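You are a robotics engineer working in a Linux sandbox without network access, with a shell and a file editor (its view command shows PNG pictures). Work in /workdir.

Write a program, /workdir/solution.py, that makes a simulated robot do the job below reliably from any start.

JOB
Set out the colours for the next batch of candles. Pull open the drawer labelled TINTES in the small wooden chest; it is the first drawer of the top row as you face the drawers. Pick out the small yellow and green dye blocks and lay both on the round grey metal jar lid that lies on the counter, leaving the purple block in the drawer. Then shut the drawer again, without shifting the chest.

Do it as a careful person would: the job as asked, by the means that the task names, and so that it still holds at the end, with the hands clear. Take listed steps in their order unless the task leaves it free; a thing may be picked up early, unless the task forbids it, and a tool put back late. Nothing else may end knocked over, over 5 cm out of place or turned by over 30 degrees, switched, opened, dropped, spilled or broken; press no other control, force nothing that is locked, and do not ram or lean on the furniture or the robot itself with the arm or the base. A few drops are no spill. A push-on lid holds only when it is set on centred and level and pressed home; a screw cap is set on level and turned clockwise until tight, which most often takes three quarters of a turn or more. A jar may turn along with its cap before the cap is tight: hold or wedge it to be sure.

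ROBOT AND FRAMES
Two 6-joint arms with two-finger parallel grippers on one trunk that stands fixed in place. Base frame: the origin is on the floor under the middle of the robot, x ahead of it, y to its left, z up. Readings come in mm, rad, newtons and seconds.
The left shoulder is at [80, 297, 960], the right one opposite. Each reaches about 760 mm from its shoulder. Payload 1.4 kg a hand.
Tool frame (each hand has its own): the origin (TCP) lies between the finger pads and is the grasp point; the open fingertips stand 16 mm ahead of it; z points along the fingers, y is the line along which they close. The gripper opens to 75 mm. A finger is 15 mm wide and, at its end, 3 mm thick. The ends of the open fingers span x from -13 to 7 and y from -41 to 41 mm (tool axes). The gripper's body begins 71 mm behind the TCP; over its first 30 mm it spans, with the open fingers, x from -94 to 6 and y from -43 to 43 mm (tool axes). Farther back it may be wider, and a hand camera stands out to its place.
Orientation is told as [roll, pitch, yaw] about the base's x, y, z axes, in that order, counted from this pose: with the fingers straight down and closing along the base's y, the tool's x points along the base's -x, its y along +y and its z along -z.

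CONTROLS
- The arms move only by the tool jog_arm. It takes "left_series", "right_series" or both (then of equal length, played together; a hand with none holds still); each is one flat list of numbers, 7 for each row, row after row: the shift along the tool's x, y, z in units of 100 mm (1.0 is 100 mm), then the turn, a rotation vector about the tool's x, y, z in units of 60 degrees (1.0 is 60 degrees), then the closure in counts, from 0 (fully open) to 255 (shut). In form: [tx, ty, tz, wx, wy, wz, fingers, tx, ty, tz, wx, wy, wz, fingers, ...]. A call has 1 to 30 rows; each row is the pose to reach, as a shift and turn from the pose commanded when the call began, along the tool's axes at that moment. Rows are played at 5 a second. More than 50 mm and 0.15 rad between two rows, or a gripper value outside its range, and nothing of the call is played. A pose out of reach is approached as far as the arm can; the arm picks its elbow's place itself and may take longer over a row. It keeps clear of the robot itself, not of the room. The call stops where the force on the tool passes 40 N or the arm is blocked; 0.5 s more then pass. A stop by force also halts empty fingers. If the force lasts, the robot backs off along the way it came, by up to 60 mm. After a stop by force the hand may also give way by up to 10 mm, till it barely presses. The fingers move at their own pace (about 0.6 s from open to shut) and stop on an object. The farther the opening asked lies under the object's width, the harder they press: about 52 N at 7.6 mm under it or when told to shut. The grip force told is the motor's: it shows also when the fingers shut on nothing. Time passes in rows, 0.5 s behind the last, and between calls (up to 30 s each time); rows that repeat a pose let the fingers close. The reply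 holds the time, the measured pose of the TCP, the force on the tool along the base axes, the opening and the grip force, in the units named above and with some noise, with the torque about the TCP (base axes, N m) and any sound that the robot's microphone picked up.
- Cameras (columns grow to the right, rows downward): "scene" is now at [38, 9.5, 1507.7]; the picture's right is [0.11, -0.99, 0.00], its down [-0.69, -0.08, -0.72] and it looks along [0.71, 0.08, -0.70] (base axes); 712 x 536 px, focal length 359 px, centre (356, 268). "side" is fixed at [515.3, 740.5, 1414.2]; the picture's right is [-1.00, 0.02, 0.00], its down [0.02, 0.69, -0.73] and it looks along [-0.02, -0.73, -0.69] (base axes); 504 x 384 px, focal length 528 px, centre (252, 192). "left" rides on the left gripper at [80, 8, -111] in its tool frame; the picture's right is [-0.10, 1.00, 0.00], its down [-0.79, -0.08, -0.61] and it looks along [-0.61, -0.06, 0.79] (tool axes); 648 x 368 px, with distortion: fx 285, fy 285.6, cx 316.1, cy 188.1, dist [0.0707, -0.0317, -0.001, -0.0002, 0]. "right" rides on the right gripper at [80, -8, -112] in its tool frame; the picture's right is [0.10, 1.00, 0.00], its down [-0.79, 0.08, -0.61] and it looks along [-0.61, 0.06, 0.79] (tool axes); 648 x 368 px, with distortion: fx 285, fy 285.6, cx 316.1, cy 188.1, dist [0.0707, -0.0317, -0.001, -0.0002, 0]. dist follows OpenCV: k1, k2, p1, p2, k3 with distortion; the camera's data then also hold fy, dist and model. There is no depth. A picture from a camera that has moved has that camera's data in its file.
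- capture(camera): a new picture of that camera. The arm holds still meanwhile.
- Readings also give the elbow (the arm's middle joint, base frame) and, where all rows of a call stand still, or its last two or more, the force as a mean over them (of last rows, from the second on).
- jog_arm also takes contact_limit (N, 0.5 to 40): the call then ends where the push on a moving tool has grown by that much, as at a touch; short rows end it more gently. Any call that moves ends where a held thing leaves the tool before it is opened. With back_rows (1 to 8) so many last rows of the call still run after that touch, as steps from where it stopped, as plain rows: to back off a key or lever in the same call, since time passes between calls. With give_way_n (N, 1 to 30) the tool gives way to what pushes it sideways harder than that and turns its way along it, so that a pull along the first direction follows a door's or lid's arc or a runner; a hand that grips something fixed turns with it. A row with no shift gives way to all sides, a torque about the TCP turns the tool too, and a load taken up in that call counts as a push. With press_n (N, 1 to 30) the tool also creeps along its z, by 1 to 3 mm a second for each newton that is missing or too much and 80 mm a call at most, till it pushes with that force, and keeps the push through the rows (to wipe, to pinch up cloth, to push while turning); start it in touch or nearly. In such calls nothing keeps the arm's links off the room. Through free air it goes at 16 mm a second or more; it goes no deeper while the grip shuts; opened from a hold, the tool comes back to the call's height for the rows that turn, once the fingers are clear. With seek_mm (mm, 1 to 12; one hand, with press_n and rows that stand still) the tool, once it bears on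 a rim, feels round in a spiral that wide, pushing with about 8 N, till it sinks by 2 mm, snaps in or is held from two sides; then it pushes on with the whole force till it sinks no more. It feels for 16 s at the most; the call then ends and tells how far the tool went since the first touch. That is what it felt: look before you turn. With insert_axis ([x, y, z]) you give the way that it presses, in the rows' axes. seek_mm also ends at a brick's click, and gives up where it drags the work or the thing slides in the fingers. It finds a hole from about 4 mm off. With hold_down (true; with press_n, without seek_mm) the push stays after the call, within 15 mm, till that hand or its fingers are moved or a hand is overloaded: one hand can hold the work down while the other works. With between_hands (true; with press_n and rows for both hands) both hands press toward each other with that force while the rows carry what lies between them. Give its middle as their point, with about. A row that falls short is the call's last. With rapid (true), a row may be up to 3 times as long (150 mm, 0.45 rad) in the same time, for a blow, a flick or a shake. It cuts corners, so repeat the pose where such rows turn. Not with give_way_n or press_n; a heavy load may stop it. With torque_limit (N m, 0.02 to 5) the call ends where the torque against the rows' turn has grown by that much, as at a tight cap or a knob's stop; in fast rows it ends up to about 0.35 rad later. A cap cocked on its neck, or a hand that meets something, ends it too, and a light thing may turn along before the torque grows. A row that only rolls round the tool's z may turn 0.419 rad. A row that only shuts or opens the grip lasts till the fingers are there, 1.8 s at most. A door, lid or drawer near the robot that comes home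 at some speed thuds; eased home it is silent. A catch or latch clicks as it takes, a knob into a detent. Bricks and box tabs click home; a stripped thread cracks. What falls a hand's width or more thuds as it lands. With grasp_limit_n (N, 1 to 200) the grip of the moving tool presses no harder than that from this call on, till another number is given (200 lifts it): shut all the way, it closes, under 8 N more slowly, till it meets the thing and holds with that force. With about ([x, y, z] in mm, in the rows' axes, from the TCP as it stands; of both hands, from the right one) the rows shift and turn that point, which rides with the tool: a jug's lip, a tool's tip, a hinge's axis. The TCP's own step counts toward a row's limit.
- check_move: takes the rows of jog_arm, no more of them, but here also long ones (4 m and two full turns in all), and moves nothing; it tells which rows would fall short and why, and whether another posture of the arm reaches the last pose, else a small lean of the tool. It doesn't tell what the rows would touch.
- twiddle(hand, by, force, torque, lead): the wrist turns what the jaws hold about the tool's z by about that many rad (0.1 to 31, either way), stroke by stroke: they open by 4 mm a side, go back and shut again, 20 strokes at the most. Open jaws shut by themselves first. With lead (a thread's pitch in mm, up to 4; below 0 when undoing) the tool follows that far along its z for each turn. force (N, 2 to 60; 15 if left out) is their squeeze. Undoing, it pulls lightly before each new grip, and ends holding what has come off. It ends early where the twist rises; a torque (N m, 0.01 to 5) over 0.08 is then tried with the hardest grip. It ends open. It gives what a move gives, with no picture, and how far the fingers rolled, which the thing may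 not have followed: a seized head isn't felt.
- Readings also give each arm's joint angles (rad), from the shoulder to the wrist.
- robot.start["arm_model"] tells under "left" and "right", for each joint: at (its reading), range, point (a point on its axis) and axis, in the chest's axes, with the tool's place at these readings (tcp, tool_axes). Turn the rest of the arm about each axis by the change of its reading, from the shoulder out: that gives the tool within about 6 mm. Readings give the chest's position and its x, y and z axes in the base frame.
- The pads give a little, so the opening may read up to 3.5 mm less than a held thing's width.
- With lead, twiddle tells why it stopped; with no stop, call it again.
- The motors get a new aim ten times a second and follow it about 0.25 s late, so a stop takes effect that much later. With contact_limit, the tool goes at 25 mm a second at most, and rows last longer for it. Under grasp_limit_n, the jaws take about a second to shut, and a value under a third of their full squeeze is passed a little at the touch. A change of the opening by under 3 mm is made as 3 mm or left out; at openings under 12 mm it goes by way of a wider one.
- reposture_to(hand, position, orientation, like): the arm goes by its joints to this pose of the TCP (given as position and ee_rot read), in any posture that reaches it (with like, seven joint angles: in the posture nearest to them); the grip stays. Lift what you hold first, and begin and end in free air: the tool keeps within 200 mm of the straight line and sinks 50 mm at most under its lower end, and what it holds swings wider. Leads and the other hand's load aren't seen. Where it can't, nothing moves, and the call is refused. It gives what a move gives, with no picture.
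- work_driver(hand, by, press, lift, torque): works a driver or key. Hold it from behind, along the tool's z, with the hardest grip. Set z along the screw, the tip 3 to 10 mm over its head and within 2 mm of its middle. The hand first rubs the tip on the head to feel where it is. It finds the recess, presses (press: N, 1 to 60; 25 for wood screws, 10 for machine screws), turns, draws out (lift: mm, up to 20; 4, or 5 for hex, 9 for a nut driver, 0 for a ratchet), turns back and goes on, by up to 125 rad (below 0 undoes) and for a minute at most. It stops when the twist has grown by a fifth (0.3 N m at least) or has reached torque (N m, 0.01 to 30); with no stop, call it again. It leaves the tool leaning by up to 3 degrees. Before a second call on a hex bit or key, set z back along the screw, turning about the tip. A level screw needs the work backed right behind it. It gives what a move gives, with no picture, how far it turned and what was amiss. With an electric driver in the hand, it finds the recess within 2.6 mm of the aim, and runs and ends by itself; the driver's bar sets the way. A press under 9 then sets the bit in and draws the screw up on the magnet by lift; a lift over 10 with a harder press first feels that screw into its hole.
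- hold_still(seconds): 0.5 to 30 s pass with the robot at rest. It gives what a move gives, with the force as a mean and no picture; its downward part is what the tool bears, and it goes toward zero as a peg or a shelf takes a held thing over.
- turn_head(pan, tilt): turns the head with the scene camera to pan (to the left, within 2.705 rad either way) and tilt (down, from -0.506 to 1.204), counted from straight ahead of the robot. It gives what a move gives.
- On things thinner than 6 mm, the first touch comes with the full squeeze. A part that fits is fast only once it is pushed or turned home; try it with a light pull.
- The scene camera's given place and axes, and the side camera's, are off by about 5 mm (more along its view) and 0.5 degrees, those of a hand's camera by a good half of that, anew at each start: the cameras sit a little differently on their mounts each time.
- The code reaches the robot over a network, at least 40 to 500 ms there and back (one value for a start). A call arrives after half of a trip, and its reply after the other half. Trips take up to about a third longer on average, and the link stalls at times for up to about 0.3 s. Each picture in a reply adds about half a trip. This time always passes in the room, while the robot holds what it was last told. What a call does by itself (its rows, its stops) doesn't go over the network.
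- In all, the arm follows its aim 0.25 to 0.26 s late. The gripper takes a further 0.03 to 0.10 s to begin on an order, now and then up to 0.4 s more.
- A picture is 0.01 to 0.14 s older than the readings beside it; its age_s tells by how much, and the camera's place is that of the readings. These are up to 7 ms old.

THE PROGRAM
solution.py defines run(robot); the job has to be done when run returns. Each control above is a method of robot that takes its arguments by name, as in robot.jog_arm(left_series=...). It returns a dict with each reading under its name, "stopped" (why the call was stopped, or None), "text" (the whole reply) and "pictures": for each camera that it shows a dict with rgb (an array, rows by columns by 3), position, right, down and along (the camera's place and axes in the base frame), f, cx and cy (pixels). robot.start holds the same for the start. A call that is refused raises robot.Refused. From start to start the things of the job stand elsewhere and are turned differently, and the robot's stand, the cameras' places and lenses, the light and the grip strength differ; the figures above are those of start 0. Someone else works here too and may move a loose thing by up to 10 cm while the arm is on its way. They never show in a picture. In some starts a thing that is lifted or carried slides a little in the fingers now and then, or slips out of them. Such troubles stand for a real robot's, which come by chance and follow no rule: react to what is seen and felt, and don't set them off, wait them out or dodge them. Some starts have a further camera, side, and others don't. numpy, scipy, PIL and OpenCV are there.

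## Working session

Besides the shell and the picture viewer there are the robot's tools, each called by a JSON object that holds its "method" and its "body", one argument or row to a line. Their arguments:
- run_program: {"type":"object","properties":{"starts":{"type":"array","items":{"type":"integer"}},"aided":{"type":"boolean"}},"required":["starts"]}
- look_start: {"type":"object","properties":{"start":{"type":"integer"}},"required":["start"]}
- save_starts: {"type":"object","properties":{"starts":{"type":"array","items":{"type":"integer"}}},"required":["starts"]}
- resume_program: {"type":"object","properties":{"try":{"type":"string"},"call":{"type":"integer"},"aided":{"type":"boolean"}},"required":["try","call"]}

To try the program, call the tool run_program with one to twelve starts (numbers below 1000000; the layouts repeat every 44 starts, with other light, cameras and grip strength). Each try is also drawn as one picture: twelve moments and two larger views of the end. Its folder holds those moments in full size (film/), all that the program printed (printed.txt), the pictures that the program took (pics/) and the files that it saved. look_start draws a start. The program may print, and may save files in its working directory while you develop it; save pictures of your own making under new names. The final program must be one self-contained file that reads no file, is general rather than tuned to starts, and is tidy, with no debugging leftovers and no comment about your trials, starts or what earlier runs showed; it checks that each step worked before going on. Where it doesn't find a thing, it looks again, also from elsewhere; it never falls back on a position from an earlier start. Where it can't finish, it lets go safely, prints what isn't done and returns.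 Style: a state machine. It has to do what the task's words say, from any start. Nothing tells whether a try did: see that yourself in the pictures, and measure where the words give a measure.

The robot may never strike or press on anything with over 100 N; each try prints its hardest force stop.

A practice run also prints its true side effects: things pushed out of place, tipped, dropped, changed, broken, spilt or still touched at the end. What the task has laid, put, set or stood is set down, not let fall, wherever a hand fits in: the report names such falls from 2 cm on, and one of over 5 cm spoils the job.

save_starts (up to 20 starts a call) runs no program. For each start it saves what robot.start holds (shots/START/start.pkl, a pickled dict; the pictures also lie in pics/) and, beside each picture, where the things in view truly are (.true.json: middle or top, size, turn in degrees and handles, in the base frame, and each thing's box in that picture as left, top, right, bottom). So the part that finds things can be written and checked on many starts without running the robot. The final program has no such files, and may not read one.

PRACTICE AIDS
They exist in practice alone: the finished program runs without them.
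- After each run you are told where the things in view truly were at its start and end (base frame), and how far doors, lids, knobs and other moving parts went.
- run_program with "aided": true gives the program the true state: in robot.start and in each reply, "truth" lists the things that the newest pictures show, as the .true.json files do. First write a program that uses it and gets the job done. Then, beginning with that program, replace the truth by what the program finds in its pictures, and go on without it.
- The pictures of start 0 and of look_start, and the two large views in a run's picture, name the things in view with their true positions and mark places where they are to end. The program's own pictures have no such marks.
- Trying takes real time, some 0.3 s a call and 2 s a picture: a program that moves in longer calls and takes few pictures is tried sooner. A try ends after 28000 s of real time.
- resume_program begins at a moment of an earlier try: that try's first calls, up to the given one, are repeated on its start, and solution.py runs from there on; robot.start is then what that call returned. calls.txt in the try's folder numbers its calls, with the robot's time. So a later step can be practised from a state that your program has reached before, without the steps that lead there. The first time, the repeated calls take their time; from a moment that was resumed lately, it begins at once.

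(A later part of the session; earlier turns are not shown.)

```bash
cd /workdir && cat src/g_arm.py src/h_plan.py
```

```text
class Setback(Exception):
    """A step did not go as planned."""


class Link:
    """The robot, with the newest of each of its readings."""

    def __init__(self, robot):
        self.robot, self.readings = robot, dict(robot.start)

    def call(self, control, **arguments):
        try:
            reply = getattr(self.robot, control)(**arguments)
        except self.robot.Refused as refusal:
            raise Setback(f"{control} was refused: {refusal}") from None
        self.readings.update(reply)
        return reply

    def picture(self, camera):
        return View(self.call("capture", camera=camera)["pictures"][camera])


def hand_spheres():
    """Spheres that cover the shut hand: x, y, z, radius, and the side to which each goes as the hand opens."""
    depth, back, thick = FINGER_PROFILE[::-1].T
    spheres = []
    for k, z in enumerate(np.r_[np.arange(16, -55, -2.5), -60, -66]):
        edge, outer = np.interp(z, depth, back), np.interp(z, depth, thick)
        section = [(FINGER_FRONT, outer), (edge, outer)] + [(edge / 2, outer)] * (k % 3 == 0)
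        section += [(FINGER_FRONT, 0), (edge, 0)] * (k < 6 or k % 4 == 0)
        spheres += [(x, side * y, z, 0, side) for x, y in section for side in (-1, 1)]
    spheres += [(x, y, -85, 17, 0) for x in (-79, -56, -32, -9) for y in (-29, 0, 29)]
    spheres += [(-44, 0, z, radius, 0) for z, radius in ((-120, 36), (-166, 42), (-205, 45), (-240, 45))]
    spheres += [(20, 0, -125, 12, 0), (45, 0, -125, 12, 0), (80, 0, -111, 28, 0)]
    return np.array(spheres, float)


HAND = hand_spheres()
FULL_GAP = 75.0
# How far each joint comes to rest short of its command, going up and going down.
JOINT_LAG = np.radians([[0.22, 0.54, 0.43, 0.22, 0.36, 0.17], [-0.22, -0.82, -0.43, -0.35, -0.34, -0.17]])
PARK = {"left": Pose([300, 380, 1000], FINGERS_DOWN), "right": Pose([290, -440, 1000], FINGERS_DOWN)}
SWIFT, STEADY, GENTLE = 30.0, 10.0, 4.0  # mm a row


def hand_points(tools, gap):
    opened = np.asarray(gap)[..., None, None] / 2 * HAND[:, 4:] * tools.R[..., None, :, 1]
    return tools.outward(HAND[:, :3]) + opened


def hand_clearance(tools, gap, solids, held=None):
    """The clearance of the hand at these poses, and of a block that it holds (given in the tool's frame)."""
    least = clearance(hand_points(tools, gap), HAND[:, 3], solids)
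    return least if held is None else np.minimum(least, clearance(tools.outward(held.corners()), 0, solids))


class Arm:
    """One arm. Its readings are off, so a Kalman filter learns from each picture of the chest what has to be added
    to the six joint angles and to the base. Poses given to it and told by it are true ones."""

    def __init__(self, link, room, side):
        self.link, self.room, self.side, self.base = link, room, side, ARM_BASE[side]
        self.command = self.read()
        self.mount = Mount(self.command.inverse() @ View(link.readings["pictures"][side]).pose)
        self.errors = np.zeros(9)
        self.cover = np.diag(np.r_[np.radians([1.5, 2, 2, 2, 2, 2]), 8, 8, 3] ** 2)
        self.last_seen = self.joints()
        self.fingers, self.held, self.view, self.sure = 0, None, None, False

    def read(self):
        angles = self.link.readings[self.side + "_ee_rot"]
        return Pose(self.link.readings[self.side + "_position"],
                    Rotation.from_euler("xyz", angles).as_matrix() @ FINGERS_DOWN)

    def gap(self):
        return float(self.link.readings[self.side + "_finger_gap"])

    def joints(self):
        return joints_for(self.base, self.read())

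    def pose_at(self, joints, errors=None):
        errors = self.errors if errors is None else errors
        return tool_at(self.base, joints + errors[..., :6]).shifted(errors[..., 6:])

    def pose(self):
        return self.pose_at(self.joints())

    def joints_to(self, tools):
        return joints_for(self.base + self.errors[6:], tools) - self.errors[:6]

    def reaches(self, tools, margin=0.0):
        """Whether the joints can take the tool there, with the camera clear of the robot's own table."""
        joints = self.joints_to(tools)
        camera = (tool_at(self.base, joints) @ self.mount.nominal).p
        return (joint_margin(joints) >= margin) & ((camera[..., 0] > 192) | (camera[..., 2] > 875))

    def play(self, tools, **options):
        """Sends tool poses, as the robot reads them, as the rows of one call."""
        local = self.command.inverse() @ tools
        rows = np.c_[local.p / 100, turn_between(np.eye(3), local.R) / np.radians(60), [self.fingers] * len(local.p)]
        reply = self.link.call("jog_arm", **{self.side + "_series": rows.ravel().tolist()}, **options)
        self.command = tools[-1]
        short = [f"{key}: {reply[key]}" for key in reply if "out of reach" in key]
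        if reply["stopped"] or short:
            self.command = self.read()
            raise Setback(f"the {self.side} arm stopped: {reply['stopped'] or short[0]}")

    def glide(self, corners, pace):
        """Follows a line through these joint angles, eased in and out, each joint led by what friction holds back."""
        start = self.joints()
        corners = np.vstack([start, corners])
        line = along(corners, np.arange(len(corners)), np.linspace(0, len(corners) - 1, 6 * len(corners)))
        tools = tool_at(self.base, line)
        steps = np.linalg.norm(tools[:-1].way_to(tools[1:]).reshape(-1, 2, 3), axis=-1) * [1, 300]
        length = np.r_[0, np.cumsum(steps.max(1) + 1e-6)]
        share = np.linspace(0, 1, int(1.5 * length[-1] / pace) + 4)[1:]
        rows = along(line, length, length[-1] * share ** 2 * (3 - 2 * share))
        lead, leads = joints_for(self.base, self.command) - start, []
        for k, step in enumerate(np.diff(rows, axis=0, prepend=[start])):
            ahead = (np.sign(step) * (rows[k:] - rows[k] + step)).max(0)
            lead = np.where(ahead > np.radians(0.05), np.where(step > 0, *JOINT_LAG), lead)
            leads.append(lead)
        for part in np.array_split(rows + leads, -(-len(rows) // 24)):
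            self.play(tool_at(self.base, part))

    def miss(self, tool):
        """How far the hand is from this pose; the arm cannot set its height as finely as the rest."""
        return np.linalg.norm((tool.p - self.pose().p) * [1, 1, 0.6])

    def settle(self, tool, tolerance):
        """Corrects the joints that fell short of this pose or ran over."""
        goal = self.joints_to(tool)
        for _ in range(3):
            if self.miss(tool) < tolerance:
                break
            share = np.clip((goal - self.joints()) / np.radians(0.1), -1, 1)
            self.play(tool_at(self.base, goal + np.abs(share) * np.where(share > 0, *JOINT_LAG))[None])

    def follow(self, tools, pace):
        """Glides through true poses."""
        joints = self.joints_to(tools).reshape(-1, 6)
        if joint_margin(joints).min() < -0.02 and joints[:, 2].min() < 0.1:
            raise Setback(f"the {self.side} arm cannot reach so far")
        self.glide(joints, pace)

    def grip(self, gap, force=200):
        self.fingers = int(round(255 * np.clip(1 - gap / FULL_GAP, 0, 1)))
        self.play(self.command.shifted(np.zeros((6 if gap == 0 else 3, 3))), grasp_limit_n=force)

    def look(self):
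        """Takes a picture with the hand's camera and learns from the chest in it; the view gets its true pose."""
        view = self.link.picture(self.side)
        joints = joints_for(self.base, view.pose @ self.mount.nominal.inverse())
        if self.held is None:
            self.mount.learn(view, self.gap())
        mask_own_hand(view, self.mount.pose, self.gap())
        self.view, view.pose = copy(view), self.pose_at(joints) @ self.mount.pose
        mask_table(view)
        moved, self.last_seen = np.abs(joints - self.last_seen), joints
        drift = 0.012 * moved + np.minimum(moved, np.radians(0.4)) * [0.7, 0.15, 0.15, 0.2, 0.4, 0.4]
        self.cover += np.diag(np.r_[drift + 1e-4, np.full(3, 0.1 + 0.7 * moved.max())] ** 2)
        self.sure = self.learn(view, joints)
        view.pose = self.pose_at(joints) @ self.mount.pose
        return view

    def learn(self, view, joints):
        """The filter's update; tells whether the chest showed where it should."""
        room = self.room

        def camera(errors):
            return room.chest.inverse() @ self.pose_at(joints, errors) @ self.mount.pose

        steps = np.diag([1e-4] * 6 + [0.01] * 3)
        slopes, cover = np.zeros((7, 10)), np.zeros((10, 10))
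        slopes[:6, :9] = camera(self.errors).way_to(camera(self.errors + steps)).T / steps.diagonal()
        slopes[6, 9], cover[:9, :9], cover[9, 9] = 1, self.cover, room.opening_spread ** 2
        spread = slopes @ cover @ slopes.T + np.diag([0.4] * 3 + [0.002] * 3 + [0.1]) ** 2
        matches = []
        for doubt, search in ((1.5, False), (1.5, True), (4.0, True)):
            matches.append(Match(view, camera(self.errors), room.opening, doubt ** 2 * spread, search))
            match = max(matches, key=lambda m: m.found.sum() - 0.3 * m.change @ np.linalg.solve(spread, m.change))
            if match.share > (0.7 if search else 0.9):
                break
        if match.share < 0.6 or match.count < 25:
            if match.count > 100 * match.share and match.share < 0.45:
                raise Setback("the chest is not where it was seen")
            return False
        riding = match.line.rides & view.sees(match.line.uv)
        if riding.sum() > 40 and match.found[riding].mean() < 0.2:
            raise Setback("the drawer is not where it was seen")
        told, change = match.told / 3, np.zeros(10)
        cover = np.linalg.inv(np.linalg.inv(cover) + slopes.T @ told @ slopes)
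        for _ in range(3):
            left = np.r_[camera(self.errors + change[:9]).way_to(match.pose), match.opening - room.opening - change[9]]
            change = cover @ slopes.T @ (told @ (left + slopes @ change) + match.pull / 3)
        self.errors, self.cover = self.errors + change[:9], cover[:9, :9]
        room.slide_drawer(room.opening + change[9], np.hypot(np.sqrt(cover[9, 9]), 0.2))
        return True


CLEAR = 24.0  # mm round the hand on its way from one place to another
WAY_STEP = 5.0
KNOB_GAP, LET_GO = 40.0, 9.0
HAND_OVER = 3.0  # the cost of laying a block on the counter for the other arm
Plan = namedtuple("Plan", "cost arm way gap")


def strain(arm, tools):
    """The cost of postures near the arm's full length or a joint's end; infinite beyond them."""
    joints = arm.joints_to(tools)
    cost = 8 * np.maximum(0.55 - joints[..., 2], 0) + 10 * np.maximum(0.15 - joint_margin(joints), 0)
    return np.where(arm.reaches(tools, 0.02), cost, np.inf)


def way_out(arm, tool, gap, solids, held=None):
    """The clearest line of poses from a tight place out into free air, or None."""
    steps = np.arange(0, 181, WAY_STEP)
    slant, upright, lean, side = combinations(np.radians([0, 15, 30, 45, 60, 90]), [0, 15, 35], [0, 0.003], [0, 1])
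    back = unit(np.array([arm.base - tool.p, np.cross(UP, tool.R[:, 1])]) * [1, 1, 0])[side.astype(int)]
    later = np.maximum(steps - upright[:, None], 0)[..., None]
    onward = np.cos(slant)[:, None] * UP + np.sin(slant)[:, None] * back
    ways = tool.nudged(np.concatenate([steps[:, None] * UP + later * (onward - UP)[:, None],
                                       later * (lean[:, None] * np.cross(UP, back))[:, None]], -1))
    room = hand_clearance(ways, gap, solids, held)
    beyond = np.cumsum((room >= CLEAR) & (steps >= 50), 1)
    used = beyond - ((room >= CLEAR) & (steps >= 50)) == 0
    cost = np.where(used, np.exp(-room / 3) + 0.02, 0).sum(1) + 0.3 * slant + 50 * lean + 5 * (beyond[:, -1] == 0)
    joints = arm.joints_to(ways)
    cost += np.where(used, np.where(arm.reaches(ways), 2 * np.maximum(0.5 - joints[..., 2], 0), np.inf), 0).max(1)
    cost[np.where(used, room, 60).min(1) < min(room[0, 0], 3) - 1.5] = np.inf
    best = cost.argmin()
    return ways[best][used[best]] if np.isfinite(cost[best]) else None


def first_with_way(options, solids):
    """Of (cost, arm, tool, gap), the cheapest to which a way leads."""
    for cost, arm, tool, gap in sorted(options, key=lambda option: option[0])[:12]:
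        way = way_out(arm, tool, gap, solids) if np.isfinite(cost) else None
        if way is not None:
            return Plan(cost, arm, way, gap)
    return None


def route(arm, goal, solids):
    """Joint angles that lead to the goal: straight if that is clear, else by way of raised poses."""
    def raised(tool, height):
        tools = tool.shifted(height * UP + np.arange(0, 201, 10)[:, None] * unit((arm.base - tool.p) * [1, 1, 0]))
        joints = arm.joints_to(tools)
        return joints[np.minimum(joint_margin(joints), 0).argmax()].clip(JOINT_LOW, JOINT_HIGH)

    start, options = arm.pose(), []
    for first, last in combinations([0, 40, 90, 160], [0, 40, 90, 160]).T:
        corners = np.array([arm.joints(), raised(start, first), raised(goal, last), arm.joints_to(goal)])
        tools = arm.pose_at(along(corners, range(4), np.r_[0:1:6j, 1:2:30j, 2:3:6j]))
        room = hand_clearance(tools, arm.gap(), solids, arm.held)
        gone = np.r_[0, np.cumsum(np.linalg.norm(np.diff(tools.p, axis=0), axis=1))]
        wanted = np.minimum(np.minimum(room[0] + 0.15 * gone, room[-1] + 0.15 * (gone[-1] - gone)), CLEAR + 10)
        options.append((gone[-1] + 40 * (wanted - room).max() + 100 * np.maximum(-room.min(), 0), corners[1:]))
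    return min(options, key=lambda option: option[0])[1]


def plan_view(arms, room, targets):
    """An arm and a pose from which its camera sees as many of the points as it can, and some of the chest."""
    bearing, height, reach = combinations(np.radians(range(0, 360, 30)), np.radians([42, 55, 68, 82]), [190, 230, 290])
    eyes = targets.mean(0) + reach[:, None] * np.c_[np.cos(height) * np.cos(bearing),
                                                    np.cos(height) * np.sin(bearing), np.sin(height)]
    marks = room.chest.outward([(x, y, z) for x, z in ((-4, 60), (-4, 137), (0, 162), (100, 162))
                                for y in (-60, 50, 165)] + [(-4 - room.opening, DRAWER_Y + y, 150) for y in (-48, 48)])
    points = np.vstack([targets[::1 + len(targets) // 60], marks])
    open_to_eye = np.array([~room.hidden(eye, points - 0.01 * (points - eye)) for eye in eyes])
    yaw, pitch, roll = combinations(range(-120, 121, 20), range(-45, 31, 15), range(-45, 46, 15))
    options = []
    for arm in arms:
        cameras = Pose(eyes, (hand_axes(yaw, pitch, roll) @ arm.mount.pose.R)[:, None])
        tools = cameras @ arm.mount.pose.inverse()
        cost = strain(arm, tools) + 0.004 * reach + 0.01 * np.abs(roll)[:, None] - 0.8 * np.sin(height)
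        i, j = np.nonzero(np.isfinite(cost))
        if not len(i):
            continue
        uv = arm.view.project((points - eyes[j, None]) @ cameras.R[i, j], Pose(np.zeros(3), np.eye(3)))
        seen = arm.view.sees(uv) & (np.abs(uv / arm.view.centre - 1) < 0.9).all(-1) & open_to_eye[j]
        cost = cost[i, j] + 10 * (1 - seen[:, :-len(marks)].mean(1)) - 0.35 * seen[:, -len(marks):].sum(1).clip(0, 7)
        cost += 0.3 * np.abs(arm.joints_to(tools[i, j]) - arm.joints()).max(-1)
        best = np.argsort(cost)[:1500]
        tools, cost = tools[i[best], j[best]], cost[best]
        cost += np.maximum(CLEAR + 6 - hand_clearance(tools, arm.gap(), room.solids()), 0)
        options.append((cost.min(), arm, tools[cost.argmin()]))
    if not options:
        raise Setback("no hand's camera can be brought to look there")
    return min(options, key=lambda option: option[0])[1:]


def plan_knob(arms, room, opening):
    """How to take the knob so that the same hold can slide the drawer to this opening."""
    yaw, pitch, shallow = combinations([-8, 0, 8], range(-70, -24, 5), [0, 1])
    axes = room.chest.R @ hand_axes(yaw, pitch)
    on_pad = [-1, 0, 9] + shallow[:, None] * [-2.5, 0, 2]
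    tools = Pose(room.chest.outward(KNOB - [room.opening, 0, 0]) - (axes @ on_pad[..., None])[..., 0], axes)
    stroke = np.linspace(0, room.opening - opening, 4)[:, None, None] * room.chest.R[:, 0]
    cost = 6 * np.exp(-hand_clearance(tools, KNOB_GAP, room.solids(knob=False)[1:]) / 2)
    cost += 0.2 * np.abs(yaw) + ((pitch + 45) / 15) ** 2 + shallow
    options = [(total, arm, tools[k], KNOB_GAP) for arm in arms
               for k, total in enumerate(cost + strain(arm, tools.shifted(stroke)).max(0))]
    return first_with_way(options, room.solids())


def lowest_tip(axes, gap):
    return hand_points(Pose(np.zeros(3), axes), gap)[..., :40, 2].min(-1)


def laid_poses(room, spots, axes, held):
    """Tool poses that bring the held block down on these spots, and the costs of the hand's surroundings there."""
    gap = np.abs(held.pose.R[1]) @ held.size + LET_GO
    low = np.minimum(lowest_tip(axes, gap), (axes[:, 2] @ held.corners().T).min(-1))
    tools = Pose(spots - np.c_[(axes @ held.pose.p)[:, :2], low - 0.5], axes)
    cost = 6 * np.exp(-hand_clearance(tools, gap, room.solids_over(spots.reshape(-1, 3).mean(0))) / 5)
    cost += 12 * np.exp(-hand_clearance(tools, gap, room.blocks.values(), held) / 3)
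    camera = tools.outward(HAND[-1:, :3])[..., 0, :]
    unknown = np.clip(1 - room.bare_margin(camera) / 30, 0, 1)
    return tools, cost + 3 * unknown * np.clip((COUNTER_Z + 100 - camera[..., 2]) / 30, 0, 1), gap


def tilt_cost(normals, axes):
    """For a block's flat side (tool frame, rows) and tool axes (columns): the cost of how it leans when laid."""
    tilt = np.degrees(np.arccos(np.abs(normals @ axes[:, 2].T).clip(0, 1)))
    return np.minimum((tilt / 20) ** 2, 5 + tilt / 20)


def placings(arm, room, spot, held):
    """The tool axes with which the arm can lay the held block on the spot, and their costs."""
    yaw, pitch, roll = combinations(range(-120, 121, 10), range(-60, 21, 5), [-10, 0, 10])
    axes = hand_axes(yaw, pitch, roll)
    cost = strain(arm, Pose(spot - axes @ [2, 0, TIP_Z], axes)) + (pitch / 45) ** 2 + (roll / 15) ** 2
    axes, cost = axes[np.isfinite(cost)], cost[np.isfinite(cost)]
    return axes, cost + laid_poses(room, spot, axes, held)[1]


def lid_placings(arm, room):
    """The same for a spot on the lid, before a block is in the hand."""
    empty = copy(room)
    empty.blocks = {}
    return placings(arm, empty, room.lid, Solid(Pose([1, 0, 11], np.eye(3)), FLAT))


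def plan_laying(arm, room, spots):
    """How to lay the held block on one of the spots, which lie close together."""
    held, empty = arm.held, copy(room)
    empty.blocks = {}
    axes, cost = placings(arm, empty, spots.mean(0), held)
    tilt = tilt_cost(held.pose.R[None, :, held.size.argmin()], axes)[0]
    best = np.argsort(cost + tilt)[:40]
    if not len(best):
        return None
    tools, cost, gap = laid_poses(room, spots[:, None], axes[best], held)
    cost += strain(arm, tools) + tilt[best] + 1 - tools.R[..., 2, 2] ** 2
    options = [(cost[k], arm, tools[k], gap) for k in np.ndindex(cost.shape)]
    return first_with_way(options, room.solids_over(spots.mean(0)) + list(room.blocks.values()))


def lid_spots(room):
    return room.lid + 15 * circle(12)


def hand_over_spots(arms, room):
    """Places on the bare counter, best first, that both arms reach and from which the chest is in sight."""
    spots = room.counter[::3, ::3].reshape(-1, 3)
    cost = 0.1 * np.maximum(60 - room.bare_margin(spots), 0) + np.where(room.bare_margin(spots) < 30, np.inf, 0)
    cost += 0.004 * np.linalg.norm(spots - room.drawer().p, axis=1)
    cost += 0.05 * np.maximum(120 - np.min([solid.distance(spots + 100 * UP) for solid in room.solids()[4:]
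                                            if solid.top() > COUNTER_Z], 0), 0)
    for arm in arms:
        out = spots - arm.base
        axes = hand_axes(np.degrees(np.arctan2(out[:, 1], out[:, 0])), np.array([[-15], [-25], [-35]]))
        cost += (strain(arm, Pose(spots - axes @ [2, 0, TIP_Z], axes)) + [[0], [0.5], [1.5]]).min(0)
    return spots[np.argsort(cost)[:min(np.isfinite(cost).sum(), 5)]]


def held_as(block, tool):
    """The block in the tool's frame once the pads have centred it and set it upright between them."""
    pose = tool.inverse() @ block.pose
    side = pose.R[:, np.abs(pose.R[1]).argmax()]
    return Solid(Pose(pose.p * [1, 0, 1], turn(np.cross(side, [0, np.sign(side[1]), 0])) @ pose.R), block.size)


def plan_pick(arms, room, colour):
    """The arm and the grasp that take this block with the most room and best bring it on to the lid."""
    block, options = room.blocks[colour], []
    foot = block.foot()
    others = [other for other in room.blocks.values() if other is not block]
    solids = room.solids_over(foot) + others
    pad = np.array([(x, 0, z) for x in np.arange(-14, 7, 1.5) for z in np.arange(4, 16.1, 1.5)
                    if x >= np.interp(z, *FINGER_PROFILE[::-1, :2].T)])

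    def grasps(axes, spare, shift):
        gap = np.abs(axes[..., 1] @ block.pose.R) @ (block.size - 1) + 1 + 2 * spare
        low, on_pad = lowest_tip(axes, gap), pad @ axes.swapaxes(-1, -2)
        depth = block.size[2] - 0.5 + low[..., None] - on_pad[..., 2]
        weight = depth.clip(1e-6, 1)[..., None]
        middle = (on_pad * weight).sum(-2) / weight.sum(-2)
        tools = Pose(foot + shift + np.concatenate([-middle[..., :2], 0.5 - low[..., None]], -1), axes)
        cost = 6 * np.exp(-hand_clearance(tools, gap, solids) / 2.5) + 0.02 * (shift ** 2).sum(-1)
        cost += 12 * np.exp(-(spare - np.abs((shift * axes[..., 1]).sum(-1))) / 2)
        hold = depth.max(-1) - BLOCK_WIDTH / 2 * np.abs(axes[..., 2, 1])
        return tools, gap, cost + 0.25 * np.maximum(6 - hold, 0) ** 2

    quarter, askew, pitch, roll = combinations(range(0, 360, 90), range(-25, 26, 5), range(-55, 21, 5), range(-12, 13, 4))
    every = block.pose.R @ hand_axes(quarter + askew, pitch, roll)
    onward = {arm: lid_placings(arm, room) for arm in arms}
    by_other = HAND_OVER + min(cost.min(initial=np.inf) for _, cost in onward.values())
    for arm in arms:
        keep = np.isfinite(strain(arm, Pose(foot - every @ [2, 0, TIP_Z], every)))
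        axes, own = every[keep], (askew[keep] / 20) ** 2
        normals = block.pose.R[:, block.size.argmin()] @ axes
        places, costs = onward[arm]
        own += (tilt_cost(normals, places) + costs).min(1, initial=by_other)
        tools, _, cost = grasps(axes, 4.0, np.zeros(3))
        best = np.argsort(cost + own + strain(arm, tools))[:50]
        if not len(best):
            continue
        spare, x, y = combinations([2.5, 3.5, 5, 7], [-3, -1.5, 0, 1.5, 3], [-3, -1.5, 0, 1.5, 3])
        tools, gap, cost = grasps(axes[best, None], spare, np.c_[x, y, 0 * x])
        cost += own[best, None] + strain(arm, tools)
        options += [(cost[k, i], arm, tools[k, i], gap[k, i]) for k, i in enumerate(cost.argmin(1))]
    return first_with_way(options, solids + [block])
```

```bash
cd /workdir && grep -v "^      \(call\|rows\)" runs/018_start27/events.txt | cut -c1-220 | head -150; cat runs/018_start27/printed.txt | head -30; ls runs/018_start27
```

```text
== find_things green call 0 t 0.0
   scene True 535 0.95 [568.8 -64.1 828. ] op 0.3
     lid True [692.8 205.7 732. ] 0.65 1.00
   look 5 l [-288.8  561.7  283.2] (3 -3 0) n 183 0.90 ride 53/53 corr [ 2.  10.5  2.7] 4.1 deg op 0.0 
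   look 6 r [-296.5 -259.1  276.3] (-1 1 2) n 159 0.82 ride 21/31 corr [-1.9 11.6 -4.2] 2.5 deg op 0.1 
== open_drawer green call 6 t 7.1
  plan_knob right c0.2 [561.6 -64.1 833.7] (-0 -45 0) g40 n11
    grip (40.0,) -> 40.0
   look 10 r [-43.4 105.  160.9] (-1 -45 -1) n 252 0.97 ride 35/35 corr [ 7.3 -2.6  2.9] 1.3 deg op 0.1 
    follow miss [-0.3 -0.6  0.9] calls 1
   look 12 r [-34.  109.1 127.3] (-0 -45 0) n 210 0.98 ride 24/24 corr [-1.   2.4 -0.2] 0.3 deg op 0.1 
    settle miss [-0.2  0.6  1. ] calls 2
   look 15 r [-32.4 106.1 127.6] (-1 -45 -0) n 211 0.99 ride 24/25 corr [ 0.5 -1.9 -0.1] 0.3 deg op 0.1 
    follow miss [-0.9 -0.8  0.5] calls 1
    settle miss [-0.1 -0.   0.6] calls 2
   look 19 r [-25.6 109.2 114.8] (-0 -45 0) n 206 0.99 ride 24/24 corr [-0.3  1.8  0.5] 0.2 deg op 0.1 
    grip (0, 15) -> 17.4
    follow miss [1.7 2.2 0.8] calls 1
   look 22 r [-70.8 107.6 113.8] (-0 -45 0) n 265 0.98 ride 44/47 corr [ 1.2 -2.6 -1. ] 0.3 deg op 44.9 
    follow miss [ 0.7 -0.4  0.3] calls 1
   look 24 r [-115.6  107.6  114. ] (-0 -45 0) n 312 0.99 ride 33/40 corr [ 0.2  0.  -0.2] 0.0 deg op 89.5 
    follow miss [ 1.1 -0.8 -0.3] calls 1
   look 26 r [-122.6  107.2  113.9] (-0 -45 0) n 316 1.00 ride 35/40 corr [0.2 0.  0.2] 0.0 deg op 96.3 
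    grip (40.0,) -> 40.3
    follow miss [-0.2  0.7  0.8] calls 1
   look 29 r [-140.   109.5  173. ] (0 -45 0) n 381 0.98 ride 106/112 corr [-0.8  0.7  0.2] 0.1 deg op 96.5 
== find_block green call 29 t 49.2
   look 32 r [-133.7   35.6  230.7] (-100 30 1) n 171 0.98 ride 133/148 corr [0.3 0.8 0.8] 0.6 deg op 96.7 
     spot green [541.1 -64.8 810. ] 0.98
     fit_block green [541.6 -63.8 814. ] yaw 21 h 8 fill 0.77
     spot yellow [529.3 -40.8 810. ] 0.91
     fit_block yellow [530.3 -40.3 814. ] yaw 0 h 8 fill 0.75
     spot purple [553.  -87.4 810. ] 1.00
     fit_block purple [553.5 -87.9 814. ] yaw 39 h 8 fill 0.78
== pick_block green call 32 t 58.6
  plan_pick right c5.5 [541.2 -66.6 828.8] (101 -15 -4) g31 n11
    grip (np.float64(30.511537189534224),) -> 30.4
   look 37 r [-47.2 102.5 160.2] (101 -16 -10) n 65 0.98 ride 50/54 corr [-0.8 -2.2 -0.8] 0.7 deg op 96.7 
     fit_block green [541.6 -64.3 814. ] yaw 21 h 8 fill 0.71
    follow miss [1.1 1.  2.3] calls 1
    settle miss [-0.2  0.3  0.6] calls 3
   look 42 r [-46.7 104.7 124.4] (101 -15 -4) n 40 0.93 ride 46/49 corr [-0.8  0.2 -0.1] 0.2 deg op 96.7 
     fit_block green [540.6 -64.8 814. ] yaw 21 h 8 fill 0.08
    follow miss [-2.1 -1.7 -3.5] calls 1
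    settle miss [-0.4  0.7 -4.8] calls 3
   look 47 r [-45.8 104.4 108.8] (101 -15 -4) n 43 0.96 ride 41/43 corr [ 0.3 -0.4 -0.3] 0.0 deg op 96.7 
     fit_block none
    settle miss [ 3.2 -0.1  4.3] calls 3
   look 51 r [-43.2 105.4 117.6] (101 -15 -5) n 36 0.95 ride 41/44 corr [-0.8  1.3 -0.5] 0.2 deg op 96.7 
     fit_block none
    settle miss [ 0.4  0.  -1.4] calls 3
   look 55 r [-45.5 105.1 112.7] (101 -15 -4) n 41 0.95 ride 41/44 corr [-0.2  0.8  0.2] 0.1 deg op 96.7 
     fit_block none
    follow miss [-1.5 -0.4  1.5] calls 1
    grip (0, 30) -> 13.3
    follow miss [ 0.7 -1.  -2.5] calls 1
== lay_block green call 58 t 100.9
  plan_laying None
  plan_laying right c0.8 [483.3 103.3 738.2] (60 -25 0) g23 n11
   look 60 r [-106.3  275.1   69.7] (60 -25 -0) n 0 0.00 ride 0/0 corr [0. 0. 0.] 0.0 deg op 96.7 UNSURE
    follow miss [ 0.6 -1.   0.8] calls 1
   look 62 r [-104.1  273.2   34. ] (60 -25 -0) n 0 0.00 ride 0/0 corr [0. 0. 0.] 0.0 deg op 96.7 UNSURE
    follow miss [-0.5 -1.3  0.3] calls 1
    grip (np.float64(23.01794706004353),) -> 23.2
    follow miss [-0.3 -0.8 -2.5] calls 1
== find_block green call 65 t 115.9
   look 69 l [-106.   257.1  117. ] (0 1 -29) n 226 0.96 ride 110/122 corr [-12.5  -2.6  -7.2] 1.0 deg op 92.8 
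     spot green [483.4 106.7 720. ] 0.99
     fit_block green [485.4 105.2 724. ] yaw 60 h 8 fill 0.81
     spot yellow [475.4 117.2 720. ] 0.08
     spot purple [395.4  15.2 720. ] 0.00
== pick_block green call 69 t 131.5
  plan_pick left c1.8 [481.7  98.7 736.4] (60 -45 0) g28 n11
    grip (np.float64(28.000000000000004),) -> 28.5
   look 73 l [-107.8  270.5   66.4] (60 -45 0) n 6 0.24 ride 6/9 corr [0. 0. 0.] 0.0 deg op 92.8 UNSURE
     fit_block green [484.9 106.7 724. ] yaw 60 h 8 fill 0.73
    follow miss [ 3.6 -1.   8.2] calls 1
    settle miss [ 4.  -3.6  7.5] calls 3
   look 78 l [-102.7  267.5   38.9] (60 -45 -1) n 4 0.15 ride 5/21 corr [0. 0. 0.] 0.0 deg op 92.8 UNSURE
     fit_block green [485.4 107.2 724. ] yaw 57 h 8 fill 0.69
    settle miss [ 5.1 -3.4  6.4] calls 3
   look 82 l [-101.1  268.2   37.8] (60 -45 -2) n 5 0.20 ride 3/18 corr [0. 0. 0.] 0.0 deg op 92.8 UNSURE
     fit_block green [485.9 108.7 724. ] yaw 57 h 8 fill 0.71
    settle miss [ 5.6 -4.3  6.5] calls 3
   look 86 l [-100.2  268.8   37.9] (60 -45 -2) n 3 0.12 ride 6/19 corr [0. 0. 0.] 0.0 deg op 92.8 UNSURE
     fit_block green [485.9 109.2 724. ] yaw 57 h 8 fill 0.74
!! PICK_BLOCK: the left hand does not get where it should
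== recover green call 86 t 154.3
    follow miss [-0.4  1.  -1.6] calls 1
== find_things green call 87 t 157.9
   scene True 509 0.98 [568.8 -64.1 828. ] op 91.2
     lid True [692.9 205.3 732. ] 0.65 1.00
== find_block green call 90 t 164.5
   look 92 l [-87.  285.   90.6] (-0 -16 -30) n 202 0.92 ride 93/99 corr [-1.2  0.   0.8] 0.2 deg op 91.8 
     spot green [481.9 107.2 720. ] 1.00
     fit_block green [484.4 105.7 724. ] yaw 63 h 8 fill 0.85
     spot yellow [462.4 137.7 720. ] 0.09
     spot purple [394.4  15.7 720. ] 0.00
== pick_block green call 92 t 173.1
  plan_pick left c1.8 [481.1  99.  736.4] (63 -45 0) g28 n11
    grip (np.float64(28.0),) -> 28.5
   look 96 l [-106.9  269.8   68.3] (63 -45 0) n 4 0.33 ride 4/8 corr [0. 0. 0.] 0.0 deg op 91.8 UNSURE
     fit_block green [484.4 107.7 724. ] yaw 57 h 8 fill 0.73
    follow miss [ 6.  -3.5 10.6] calls 1
    settle miss [ 5.8 -4.2 11. ] calls 3
   look 101 l [-101.1  267.7   42.4] (63 -45 -2) n 7 0.24 ride 8/24 corr [0. 0. 0.] 0.0 deg op 91.8 UNSURE
     fit_block green [484.9 108.2 724. ] yaw 57 h 8 fill 0.72
    settle miss [ 6.7 -5.7 10.3] calls 3
   look 105 l [-99.7 266.7  41.7] (63 -45 -2) n 8 0.29 ride 2/19 corr [0. 0. 0.] 0.0 deg op 91.8 UNSURE
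     fit_block green [484.4 107.7 724. ] yaw 57 h 8 fill 0.73
    settle miss [ 7.7 -4.3 10. ] calls 3
   look 109 l [-99.2 267.7  41.4] (63 -45 -2) n 5 0.23 ride 0/13 corr [0. 0. 0.] 0.0 deg op 91.8 UNSURE
     fit_block green [484.9 109.2 724. ] yaw 60 h 8 fill 0.73
!! PICK_BLOCK: the left hand does not get where it should
== recover green call 109 t 194.5
    follow miss [-0.3  0.8 -2.5] calls 1
== find_things green call 110 t 197.9
   scene True 507 0.98 [568.8 -64.1 828. ] op 89.3
     lid True [692.8 205.3 732. ] 0.65 1.00
== find_block green call 114 t 205.4
   look 116 l [-88.8 285.7  86.7] (-0 -15 -30) n 195 0.86 ride 85/97 corr [ 0.2 -0.1  0.1] 0.1 deg op 89.1 
     spot green [482.9 107.2 720. ] 0.99
     fit_block green [485.4 105.7 724. ] yaw 63 h 8 fill 0.84
     spot yellow [485.4 173.7 720. ] 0.08
     spot purple [395.4  15.7 720. ] 0.00
== pick_block green call 116 t 213.8
  plan_pick left c1.8 [482.1  99.  736.4] (63 -45 0) g28 n11
    grip (np.float64(28.0),) -> 28.5
   look 120 l [-106.   269.2   68. ] (63 -45 -0) n 3 0.21 ride 3/9 corr [0. 0. 0.] 0.0 deg op 89.1 UNSURE
     fit_block green [484.4 108.2 724. ] yaw 57 h 8 fill 0.73
    follow miss [ 5.4 -2.4 10.9] calls 1
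    settle miss [ 8.1 -5.7  9.4] calls 3
   look 125 l [-98.8 266.8  40.8] (63 -45 -2) n 8 0.29 ride 3/23 corr [0. 0. 0.] 0.0 deg op 89.1 UNSURE
     fit_block green [484.9 109.2 724. ] yaw 60 h 8 fill 0.72
    settle miss [ 8.2 -5.5  9.6] calls 3
   look 129 l [-98.2 267.9  41. ] (63 -45 -2) n 8 0.42 ride 3/11 corr [0. 0. 0.] 0.0 deg op 89.1 UNSURE
     fit_block green [485.4 110.2 724. ] yaw 57 h 8 fill 0.73
    settle miss [ 8.6 -6.9  9.4] calls 3
   look 133 l [-97.3 267.5  40.8] (63 -45 -3) n 9 0.41 ride 4/15 corr [0. 0. 0.] 0.0 deg op 89.1 UNSURE
     fit_block green [485.4 111.2 724. ] yaw 57 h 8 fill 0.75
!! PICK_BLOCK: the left hand does not get where it should
== recover green call 133 t 235.3
    follow miss [-0.8  1.3 -2.9] calls 1
== find_things green call 134 t 238.7
   scene True 501 0.97 [568.8 -64.1 828. ] op 86.6
     lid True [692.7 205.2 732. ] 0.65 1.00
== find_block green call 138 t 246.2
   look 140 l [-86.5 286.8  87.9] (-0 -15 -30) n 193 0.90 ride 91/102 corr [ 0.4 -0.2 -0.2] 0.1 deg op 86.3 
     spot green [485.4 105.2 720. ] 0.99
     fit_block green [485.4 105.7 724. ] yaw 63 h 8 fill 0.84
PICK_BLOCK: the left hand does not get where it should
PICK_BLOCK: the left hand does not get where it should
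PICK_BLOCK: the left hand does not get where it should
PICK_BLOCK: the left hand does not get where it should
PICK_BLOCK: the left hand does not get where it should
PICK_BLOCK: the left hand does not get where it should
PICK_BLOCK: the left hand does not get where it should
Done: the yellow and the green block lie on the lid, and the drawer is shut.
FT OD FB PB LB FB PB R FT FB PB R FT FB PB R FT FB PB R FT FB PB R FT FB PB R FT FB PB R FT FB PB LB FB OD FB PB LB FB FB PB FB PB LB FB FB SD CJ | calls 393 pics 107 cpu 85
calls.txt
events.txt
film
film.png
pics
printed.txt
solution.py
views.pkl
```

```bash
cd /workdir && cat src/f_room.py src/z_debug.py
```

```text
class Solid:
    """A box, or an upright cylinder, about the origin of its pose."""

    def __init__(self, pose, size, cylinder=False):
        self.pose, self.size, self.cylinder = pose, np.array(size, float), cylinder

    @classmethod
    def between(cls, low, high, frame=Pose(np.zeros(3), np.eye(3))):
        return cls(Pose(frame.outward(np.add(low, high) / 2), frame.R), np.subtract(high, low))

    def corners(self):
        return self.pose.outward(CORNERS * self.size)

    def top(self):
        return self.pose.p[2] + self.size[2] / 2

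    def foot(self):
        return self.pose.p - UP * self.size[2] / 2

    def distance(self, points):
        x, y, z = np.abs(np.float32(self.pose.R.T) @ np.float32(points - self.pose.p).reshape(-1, 3).T)
        if self.cylinder:
            x, y = np.hypot(x, y), 0 * y
        x, y, z = (v - float(s) / 2 for v, s in zip((x, y, z), self.size))
        outside = np.sqrt(x.clip(0) ** 2 + y.clip(0) ** 2 + z.clip(0) ** 2)
        return (outside + np.maximum(np.maximum(x, y), z).clip(None, 0)).reshape(np.shape(points)[:-1])


ROBOT_TABLE = Solid.between([-400, -600, 0], [163, 600, 846])
ROBOT_PARTS = [ROBOT_TABLE, Solid(Pose([0, 0, 1200], np.eye(3)), [110, 110, 900], True)]
ROBOT_PARTS += [Solid(Pose(base - 60 * UP, np.eye(3)), [130, 130, 220], True) for base in ARM_BASE.values()]


def mask_table(view):
    """Marks the pixels that the robot's own table hides."""
    rows, columns = view.free.shape
    uv = np.dstack(np.meshgrid(np.arange(0, columns, 4), np.arange(0, rows, 4))) + 1.5
    corners = ROBOT_TABLE.corners()
    met = cast(view.pose.p, view.rays(uv).reshape(-1, 3), corners[:1], corners[-1:] + [14, 0, 7])[1]
    view.free = view.free * cv2.resize(np.float32(met < 0).reshape(uv.shape[:2]), (columns, rows))


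def clearance(points, radii, solids):
    """For each set of spheres, the least distance to any of the solids, counted up to 60 mm."""
    least = np.full(points.shape[:-2], 60.0)
    flat = points.reshape(-1, 3)
    if len(flat):
        low, high = flat.min(0) - 100, flat.max(0) + 100
        for solid in solids:
            corners = solid.corners()
            if (corners.max(0) > low).all() and (corners.min(0) < high).all():
                least = np.minimum(least, (solid.distance(points) - radii).min(-1))
    return least


class Room:
    """What has been seen of the chest, its drawer, the lid, the blocks and the bare counter (base frame)."""

    def __init__(self):
        self.chest = self.lid = self.bare = None
        self.opening, self.opening_spread = 0.0, 1.0
        self.blocks = {}
        self.counter = level_grid([550, 0, COUNTER_Z], [340, 480], 4.0)

    def drawer(self):
        """The frame at the middle of the front end of the drawer's floor."""
        return self.chest @ Pose([-self.opening, DRAWER_Y, DRAWER_FLOOR], np.eye(3))

    def in_drawer(self, point):
        x, y, z = self.drawer().inward(point)
        return 0 < x < 140 and abs(y) < DRAWER_HALF and 0 < z < 20

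    def on_lid(self, point):
        return np.linalg.norm((point - self.lid)[:2]) < LID_RADIUS - 9 and point[2] > self.lid[2]

    def slide_drawer(self, opening, spread):
        for block in self.blocks.values():
            if self.in_drawer(block.pose.p):
                block.pose = block.pose.shifted(self.chest.R[:, 0] * (self.opening - opening))
        self.opening, self.opening_spread = opening, spread

    def solids(self, knob=True):
        """Everything fixed that a hand must keep clear of."""
        found = ROBOT_PARTS + [Solid.between([163, -900, 0], [1200, 900, COUNTER_Z])]
        if self.chest is not None:
            found += [Solid.between(low, high, self.chest)
                      for low, high, material, rides, _ in zip(*chest_parts(self.opening))
                      if material == WOOD or material == BRASS and (knob or not rides)]
        if self.lid is not None:
            size = [2 * LID_RADIUS, 2 * LID_RADIUS, LID_HEIGHT]
            found.append(Solid(Pose(self.lid - UP * LID_HEIGHT / 2, np.eye(3)), size, True))
        return found

    def solids_over(self, foot):
        """The same, with whatever bears a block at `foot` sunk out of the fingertips' way."""
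        return [Solid(solid.pose.shifted(-14 * UP), solid.size, solid.cylinder)
                if solid.distance(foot - UP) < 8 and abs(solid.top() - foot[2]) < 8 else solid
                for solid in self.solids()]

    def hidden(self, eye, points):
        """Which points the chest hides from the eye."""
        low, high, material = chest_parts(self.opening)[:3]
        origin, keep = self.chest.inward(eye), material != LABEL
        rays = self.chest.inward(points).reshape(-1, 3) - origin
        first = np.concatenate([cast(origin, unit(rays[i:i + 8000]), low[keep], high[keep])[0]
                                for i in range(0, len(rays), 8000)])
        return (first < np.linalg.norm(rays, axis=1) - 0.5).reshape(np.shape(points)[:-1])

    def shown_in(self, view):
        return lambda points: view.sees(view.project(points)) & ~self.hidden(view.pose.p, points)

    def bare_margin(self, points):
        """How far the plain counter runs on round the places under these points."""
        cells = (points[..., :2] - self.counter[0, 0, :2]) / (self.counter[1, 1] - self.counter[0, 0])[:2]
        return sample(self.bare, cells[..., ::-1])

    def see_chest(self, view):
        """Finds the chest in a picture of the scene camera, whose pose is then told by the chest's."""
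        def best_match(guesses):
            return max((match_from_afar(view, guess, self.opening) for guess in guesses), key=lambda m: m.count)

        mask_table(view)
        match = None if self.chest is None else best_match([self.chest])
        if match is None or match.share < 0.6:
            match = best_match(search_chest(view, self.opening))
        match = match_from_afar(view, view.pose @ match.pose.inverse(), search_opening(view, match.pose))
        if match.share < 0.7 or match.count < 180:
            return False
        seen = view.pose @ match.pose.inverse()
        ray = seen.p - view.pose.p
        chest = Pose(seen.p + ray * (COUNTER_Z - seen.p[2]) / ray[2],
                     turn(UP * np.arctan2(seen.R[1, 0], seen.R[0, 0])))
        if self.chest is None or np.abs(self.chest.way_to(chest) * [1, 1, 1, 0, 0, 300]).max() > 12:
            self.chest, self.blocks = chest, {}
        view.pose = self.chest @ match.pose
        if abs(match.opening - self.opening) > 2.5:
            self.slide_drawer(max(match.opening, 0.0), 1.5)
        return True

    def see_lid(self, view, near=None, within=0):
        """Finds the lid near a place, or anywhere on the counter in a picture of the scene camera."""
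        shown, anywhere = self.shown_in(view), near is None
        centre, half = (self.counter.mean((0, 1)), [300, 380]) if anywhere else (near, within)
        found = []
        for level in COUNTER_Z + LID_HEIGHT + np.array([0] if anywhere else [-6, -3, 0, 3, 6]):
            rough, score = search_lid(view, np.r_[centre[:2], level], half, shown)
            found.append((score, *fit_lid(view, rough, 1.0 if anywhere else 3.0, shown)))
        score, top, share = max(found, key=lambda item: item[0] + item[2])
        if score < (0.42 if share > 0.75 else 0.5):
            return False
        for block in self.blocks.values():
            if self.lid is not None and self.on_lid(block.pose.p):
                block.pose = block.pose.shifted(top - self.lid)
        self.lid = top
        if anywhere:
            bare = bare_counter(view, self.counter, top, shown)
            step = np.linalg.norm(self.counter[1, 0] - self.counter[0, 0])
            self.bare = cv2.distanceTransform(np.uint8(bare), cv2.DIST_L2, 5) * step
        return True

    def floors(self, near, within):
        """Grids on the surfaces where a block can lie, each with the points of it that count."""
        in_drawer = level_grid([55, 0, 0], [52, DRAWER_HALF], 1.5)
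        on_lid, on_counter = level_grid(self.lid, 54, 1.5), level_grid(np.r_[near[:2], COUNTER_Z], within + 20, 2.0)
        found = [(self.drawer().outward(in_drawer), (in_drawer[..., 0] > 8) & (np.abs(in_drawer[..., 1]) < 39)),
                 (on_lid, np.linalg.norm(on_lid - self.lid, axis=-1) < LID_RADIUS),
                 (on_counter, np.linalg.norm((on_counter - self.lid)[..., :2], axis=-1) > LID_RADIUS + 3),
                 (self.chest.outward(level_grid([75, 0, CHEST_BOX[1][2]], [75, 165], 2.0)), True)]
        found = [(grid, counts & (np.linalg.norm((grid - near)[..., :2], axis=-1) < within)) for grid, counts in found]
        return [(grid, counts) for grid, counts in found if counts.any()]

    def spot_block(self, view, colour, near, within, ruled_out=()):
        """The likeliest foot of this block near a place, and how clearly it shows."""
        found = []
        for grid, counts in self.floors(near, within):
            for place in ruled_out:
                counts = counts & (np.linalg.norm(grid - place, axis=-1) > 25)
            found.append(search_block(view, colour, grid, counts, self.shown_in(view)))
        return max(found, key=lambda item: item[1])

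    def see_block(self, view, colour, foot):
        """Notes the block's pose if it lies near `foot` in full view."""
        shown = self.shown_in(view)
        pose, size, fill = fit_block(view, colour, foot, shown)
        if pose is None or fill < 0.5 or shown(Solid(pose, size).corners()[1::2]).mean() < 0.7:
            return False
        self.blocks[colour] = Solid(pose, size)
        return True


# ---- development only ----
import pickle, traceback, time as _time
np.set_printoptions(precision=1, suppress=True, linewidth=220)
_LOG, _EV, _SUM = [], [], []
def _say(*a): _EV.append(' '.join(str(x) for x in a))
def _ang(T):
    y, r, p = Rotation.from_matrix(T.R @ FINGERS_DOWN).as_euler('ZXY', degrees=True); return '(%.0f %.0f %.0f)' % (y, p, r)
def _wrap(cls, name, after=None, before=None):
    f = getattr(cls, name)
    def g(self, *a, **k):
        b = before(self, *a, **k) if before else None
        r = f(self, *a, **k)
        if after: after(self, r, b, *a, **k)
        return r
    setattr(cls, name, g)
_N = [0]; _M = []; _PRIOR = {}
def _call(self, r, b, control, **k):
    _N[0] += 1
    if control == 'jog_arm':
        side = 'left' if 'left_series' in k else 'right'
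        _say('      call', _N[0], 't', r['t'], side[0], len(k[side + '_series']) // 7, 'rows F', np.array(r[side + '_force']), 'gap', r[side + '_finger_gap'], r['stopped'] or '', [(x, r[x]) for x in r if 'sound' in x or 'hear' in x] or '')
_wrap(Link, 'call', _call)
_wrap(Match, '__init__', lambda self, r, b, *a, **k: _M.append(self))
def _keep(view, name, room, extra=None):
    _LOG.append(dict(n=_N[0], name=name, rgb=view.rgb.astype(np.uint8), free=view.free > 0.5, pose=(view.pose.p, view.pose.R), f=view.f, centre=view.centre, dist=view.dist,
                     chest=room.chest and (room.chest.p, room.chest.R), opening=room.opening, lid=room.lid,
                     blocks={c: (b.pose.p, b.pose.R, b.size) for c, b in room.blocks.items()}, extra=extra))
def _look(self):
    b = self.pose(); err = ''
    try: return _look0(self)
    except Setback as e: err = 'FAILED'; raise
    finally:
        v = _PRIOR['view']; m = max(_M[_PRIOR['first']:], key=lambda m: m.found.sum()); d = b.way_to(self.pose()); ri = m.line.rides & v.sees(m.line.uv)
        _say('   look', _N[0], self.side[0], self.room.chest.inward(self.pose().p), _ang(self.pose()), 'n', m.count, '%.2f' % m.share, 'ride %d/%d' % (m.found[ri].sum(), ri.sum()), 'corr', d[:3], '%.1f deg' % np.degrees(np.linalg.norm(d[3:])), 'op %.1f' % self.room.opening, err or ('' if self.sure else 'UNSURE'))
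        _keep(v, self.side, self.room, dict(uv=m.line.uv, found=m.found, sign=m.line.sign, joints=self.joints(), errors=self.errors.copy(), told=m.told, cam=(m.pose.p, m.pose.R), mount=(self.mount.pose.p, self.mount.pose.R), gap=self.gap(), count=m.count, share=m.share, prior={k: x for k, x in _PRIOR.items() if k != 'view'}, side=self.side, held=self.held is not None))
_look0, Arm.look = Arm.look, _look
_wrap(Arm, 'learn', None, lambda self, v, j: _PRIOR.update(view=v, errors=self.errors.copy(), cover=self.cover.copy(), opening=self.room.opening, spread=self.room.opening_spread, joints=j, first=len(_M)))
def _play(self, tools, **k):
    if len(tools.p) > 3 and self.room.chest is not None and 'grasp_limit_n' not in k:
        T = self.pose_at(joints_for(self.base, tools)); c = hand_clearance(T, self.gap(), self.room.solids(), self.held)
        _say('      rows', self.side[0], 'clear', np.round(c[::max(1, len(c) // 10)]).astype(int), 'min %.1f at' % c.min(), self.room.chest.inward(T.p[c.argmin()]))
_wrap(Arm, 'play', None, _play)
_wrap(Arm, 'follow', lambda self, r, b, tools, pace: _say('    follow', 'miss', self.pose().p - tools.p.reshape(-1, 3)[-1], 'calls', _N[0] - b), lambda self, *a: _N[0])
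_wrap(Arm, 'settle', lambda self, r, b, tool, t: _N[0] > b and _say('    settle', 'miss', self.pose().p - tool.p, 'calls', _N[0] - b), lambda self, *a: _N[0])
_wrap(Arm, 'grip', lambda self, r, b, *a: _say('    grip', a, '->', self.gap()))
def _chest(self, r, b, v):
    m = max(_M[b:], key=lambda m: m.count); _say('   scene', r, m.count, '%.2f' % m.share, self.chest and self.chest.outward(KNOB), 'op %.1f' % m.opening); _keep(v, 'scene', self, dict(uv=m.line.uv, found=m.found, sign=m.line.sign))
_wrap(Room, 'see_chest', _chest, lambda self, v: len(_M))
def _fn(name, fmt):
    f = globals()[name]
    def g(*a, **k):
        r = f(*a, **k); _say(fmt(r, *a)); return r
    globals()[name] = g
_L = []
def _tap(name):
    f = globals()[name]
    def g(*a): r = f(*a); _L.append(r); return r
    globals()[name] = g
_tap('search_lid'); _tap('fit_lid')
def _lid(self, r, b, *a):
    s, f = max(zip(_L[b::2], _L[b + 1::2]), key=lambda x: x[0][1] + x[1][1]); _say('     lid', r, f[0], '%.2f %.2f' % (s[1], f[1]))
_wrap(Room, 'see_lid', _lid, lambda *a: len(_L))
_fn('fit_block', lambda r, v, c, *a: '     fit_block %s %s yaw %.0f h %d fill %.2f' % (c, r[0].p, np.degrees(np.arctan2(r[0].R[1, 0], r[0].R[0, 0])), r[1][2], r[2]) if r[0] else '     fit_block none')
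for _n in ('plan_knob', 'plan_pick', 'plan_laying'):
    _fn(_n, lambda p, *a, _n=_n: '  %s %s' % (_n, p and '%s c%.1f %s %s g%.0f n%d' % (p.arm.side, p.cost, p.way[0].p, _ang(p.way[0]), p.gap, len(p.way.p))))
_wrap(Room, 'spot_block', lambda self, r, b, v, c, *a: _say('     spot', c, r[0], '%.2f' % r[1]))
def _state(name):
    def before(self):
        _say('==', name, self.colour, 'call', _N[0], 't', self.link.readings['t']); _SUM.append(''.join(w[0] for w in name.split('_')).upper())
    _wrap(Job, name, None, before)
for _s in State:
    if _s is not State.END: _state(_s.name.lower())
_print = print
def print(*a): _say('!!', *a); _print(*a)
_run = run
def run(robot):
    t = _time.process_time()
    try: _run(robot)
    except Exception: print(traceback.format_exc()[-900:])
    finally:
        open('events.txt', 'w').write('\n'.join(_EV) + '\n'); pickle.dump(_LOG, open('views.pkl', 'wb'))
        _print(' '.join(_SUM), '| calls', _N[0], 'pics', len(_LOG), 'cpu %.0f' % (_time.process_time() - t))
```

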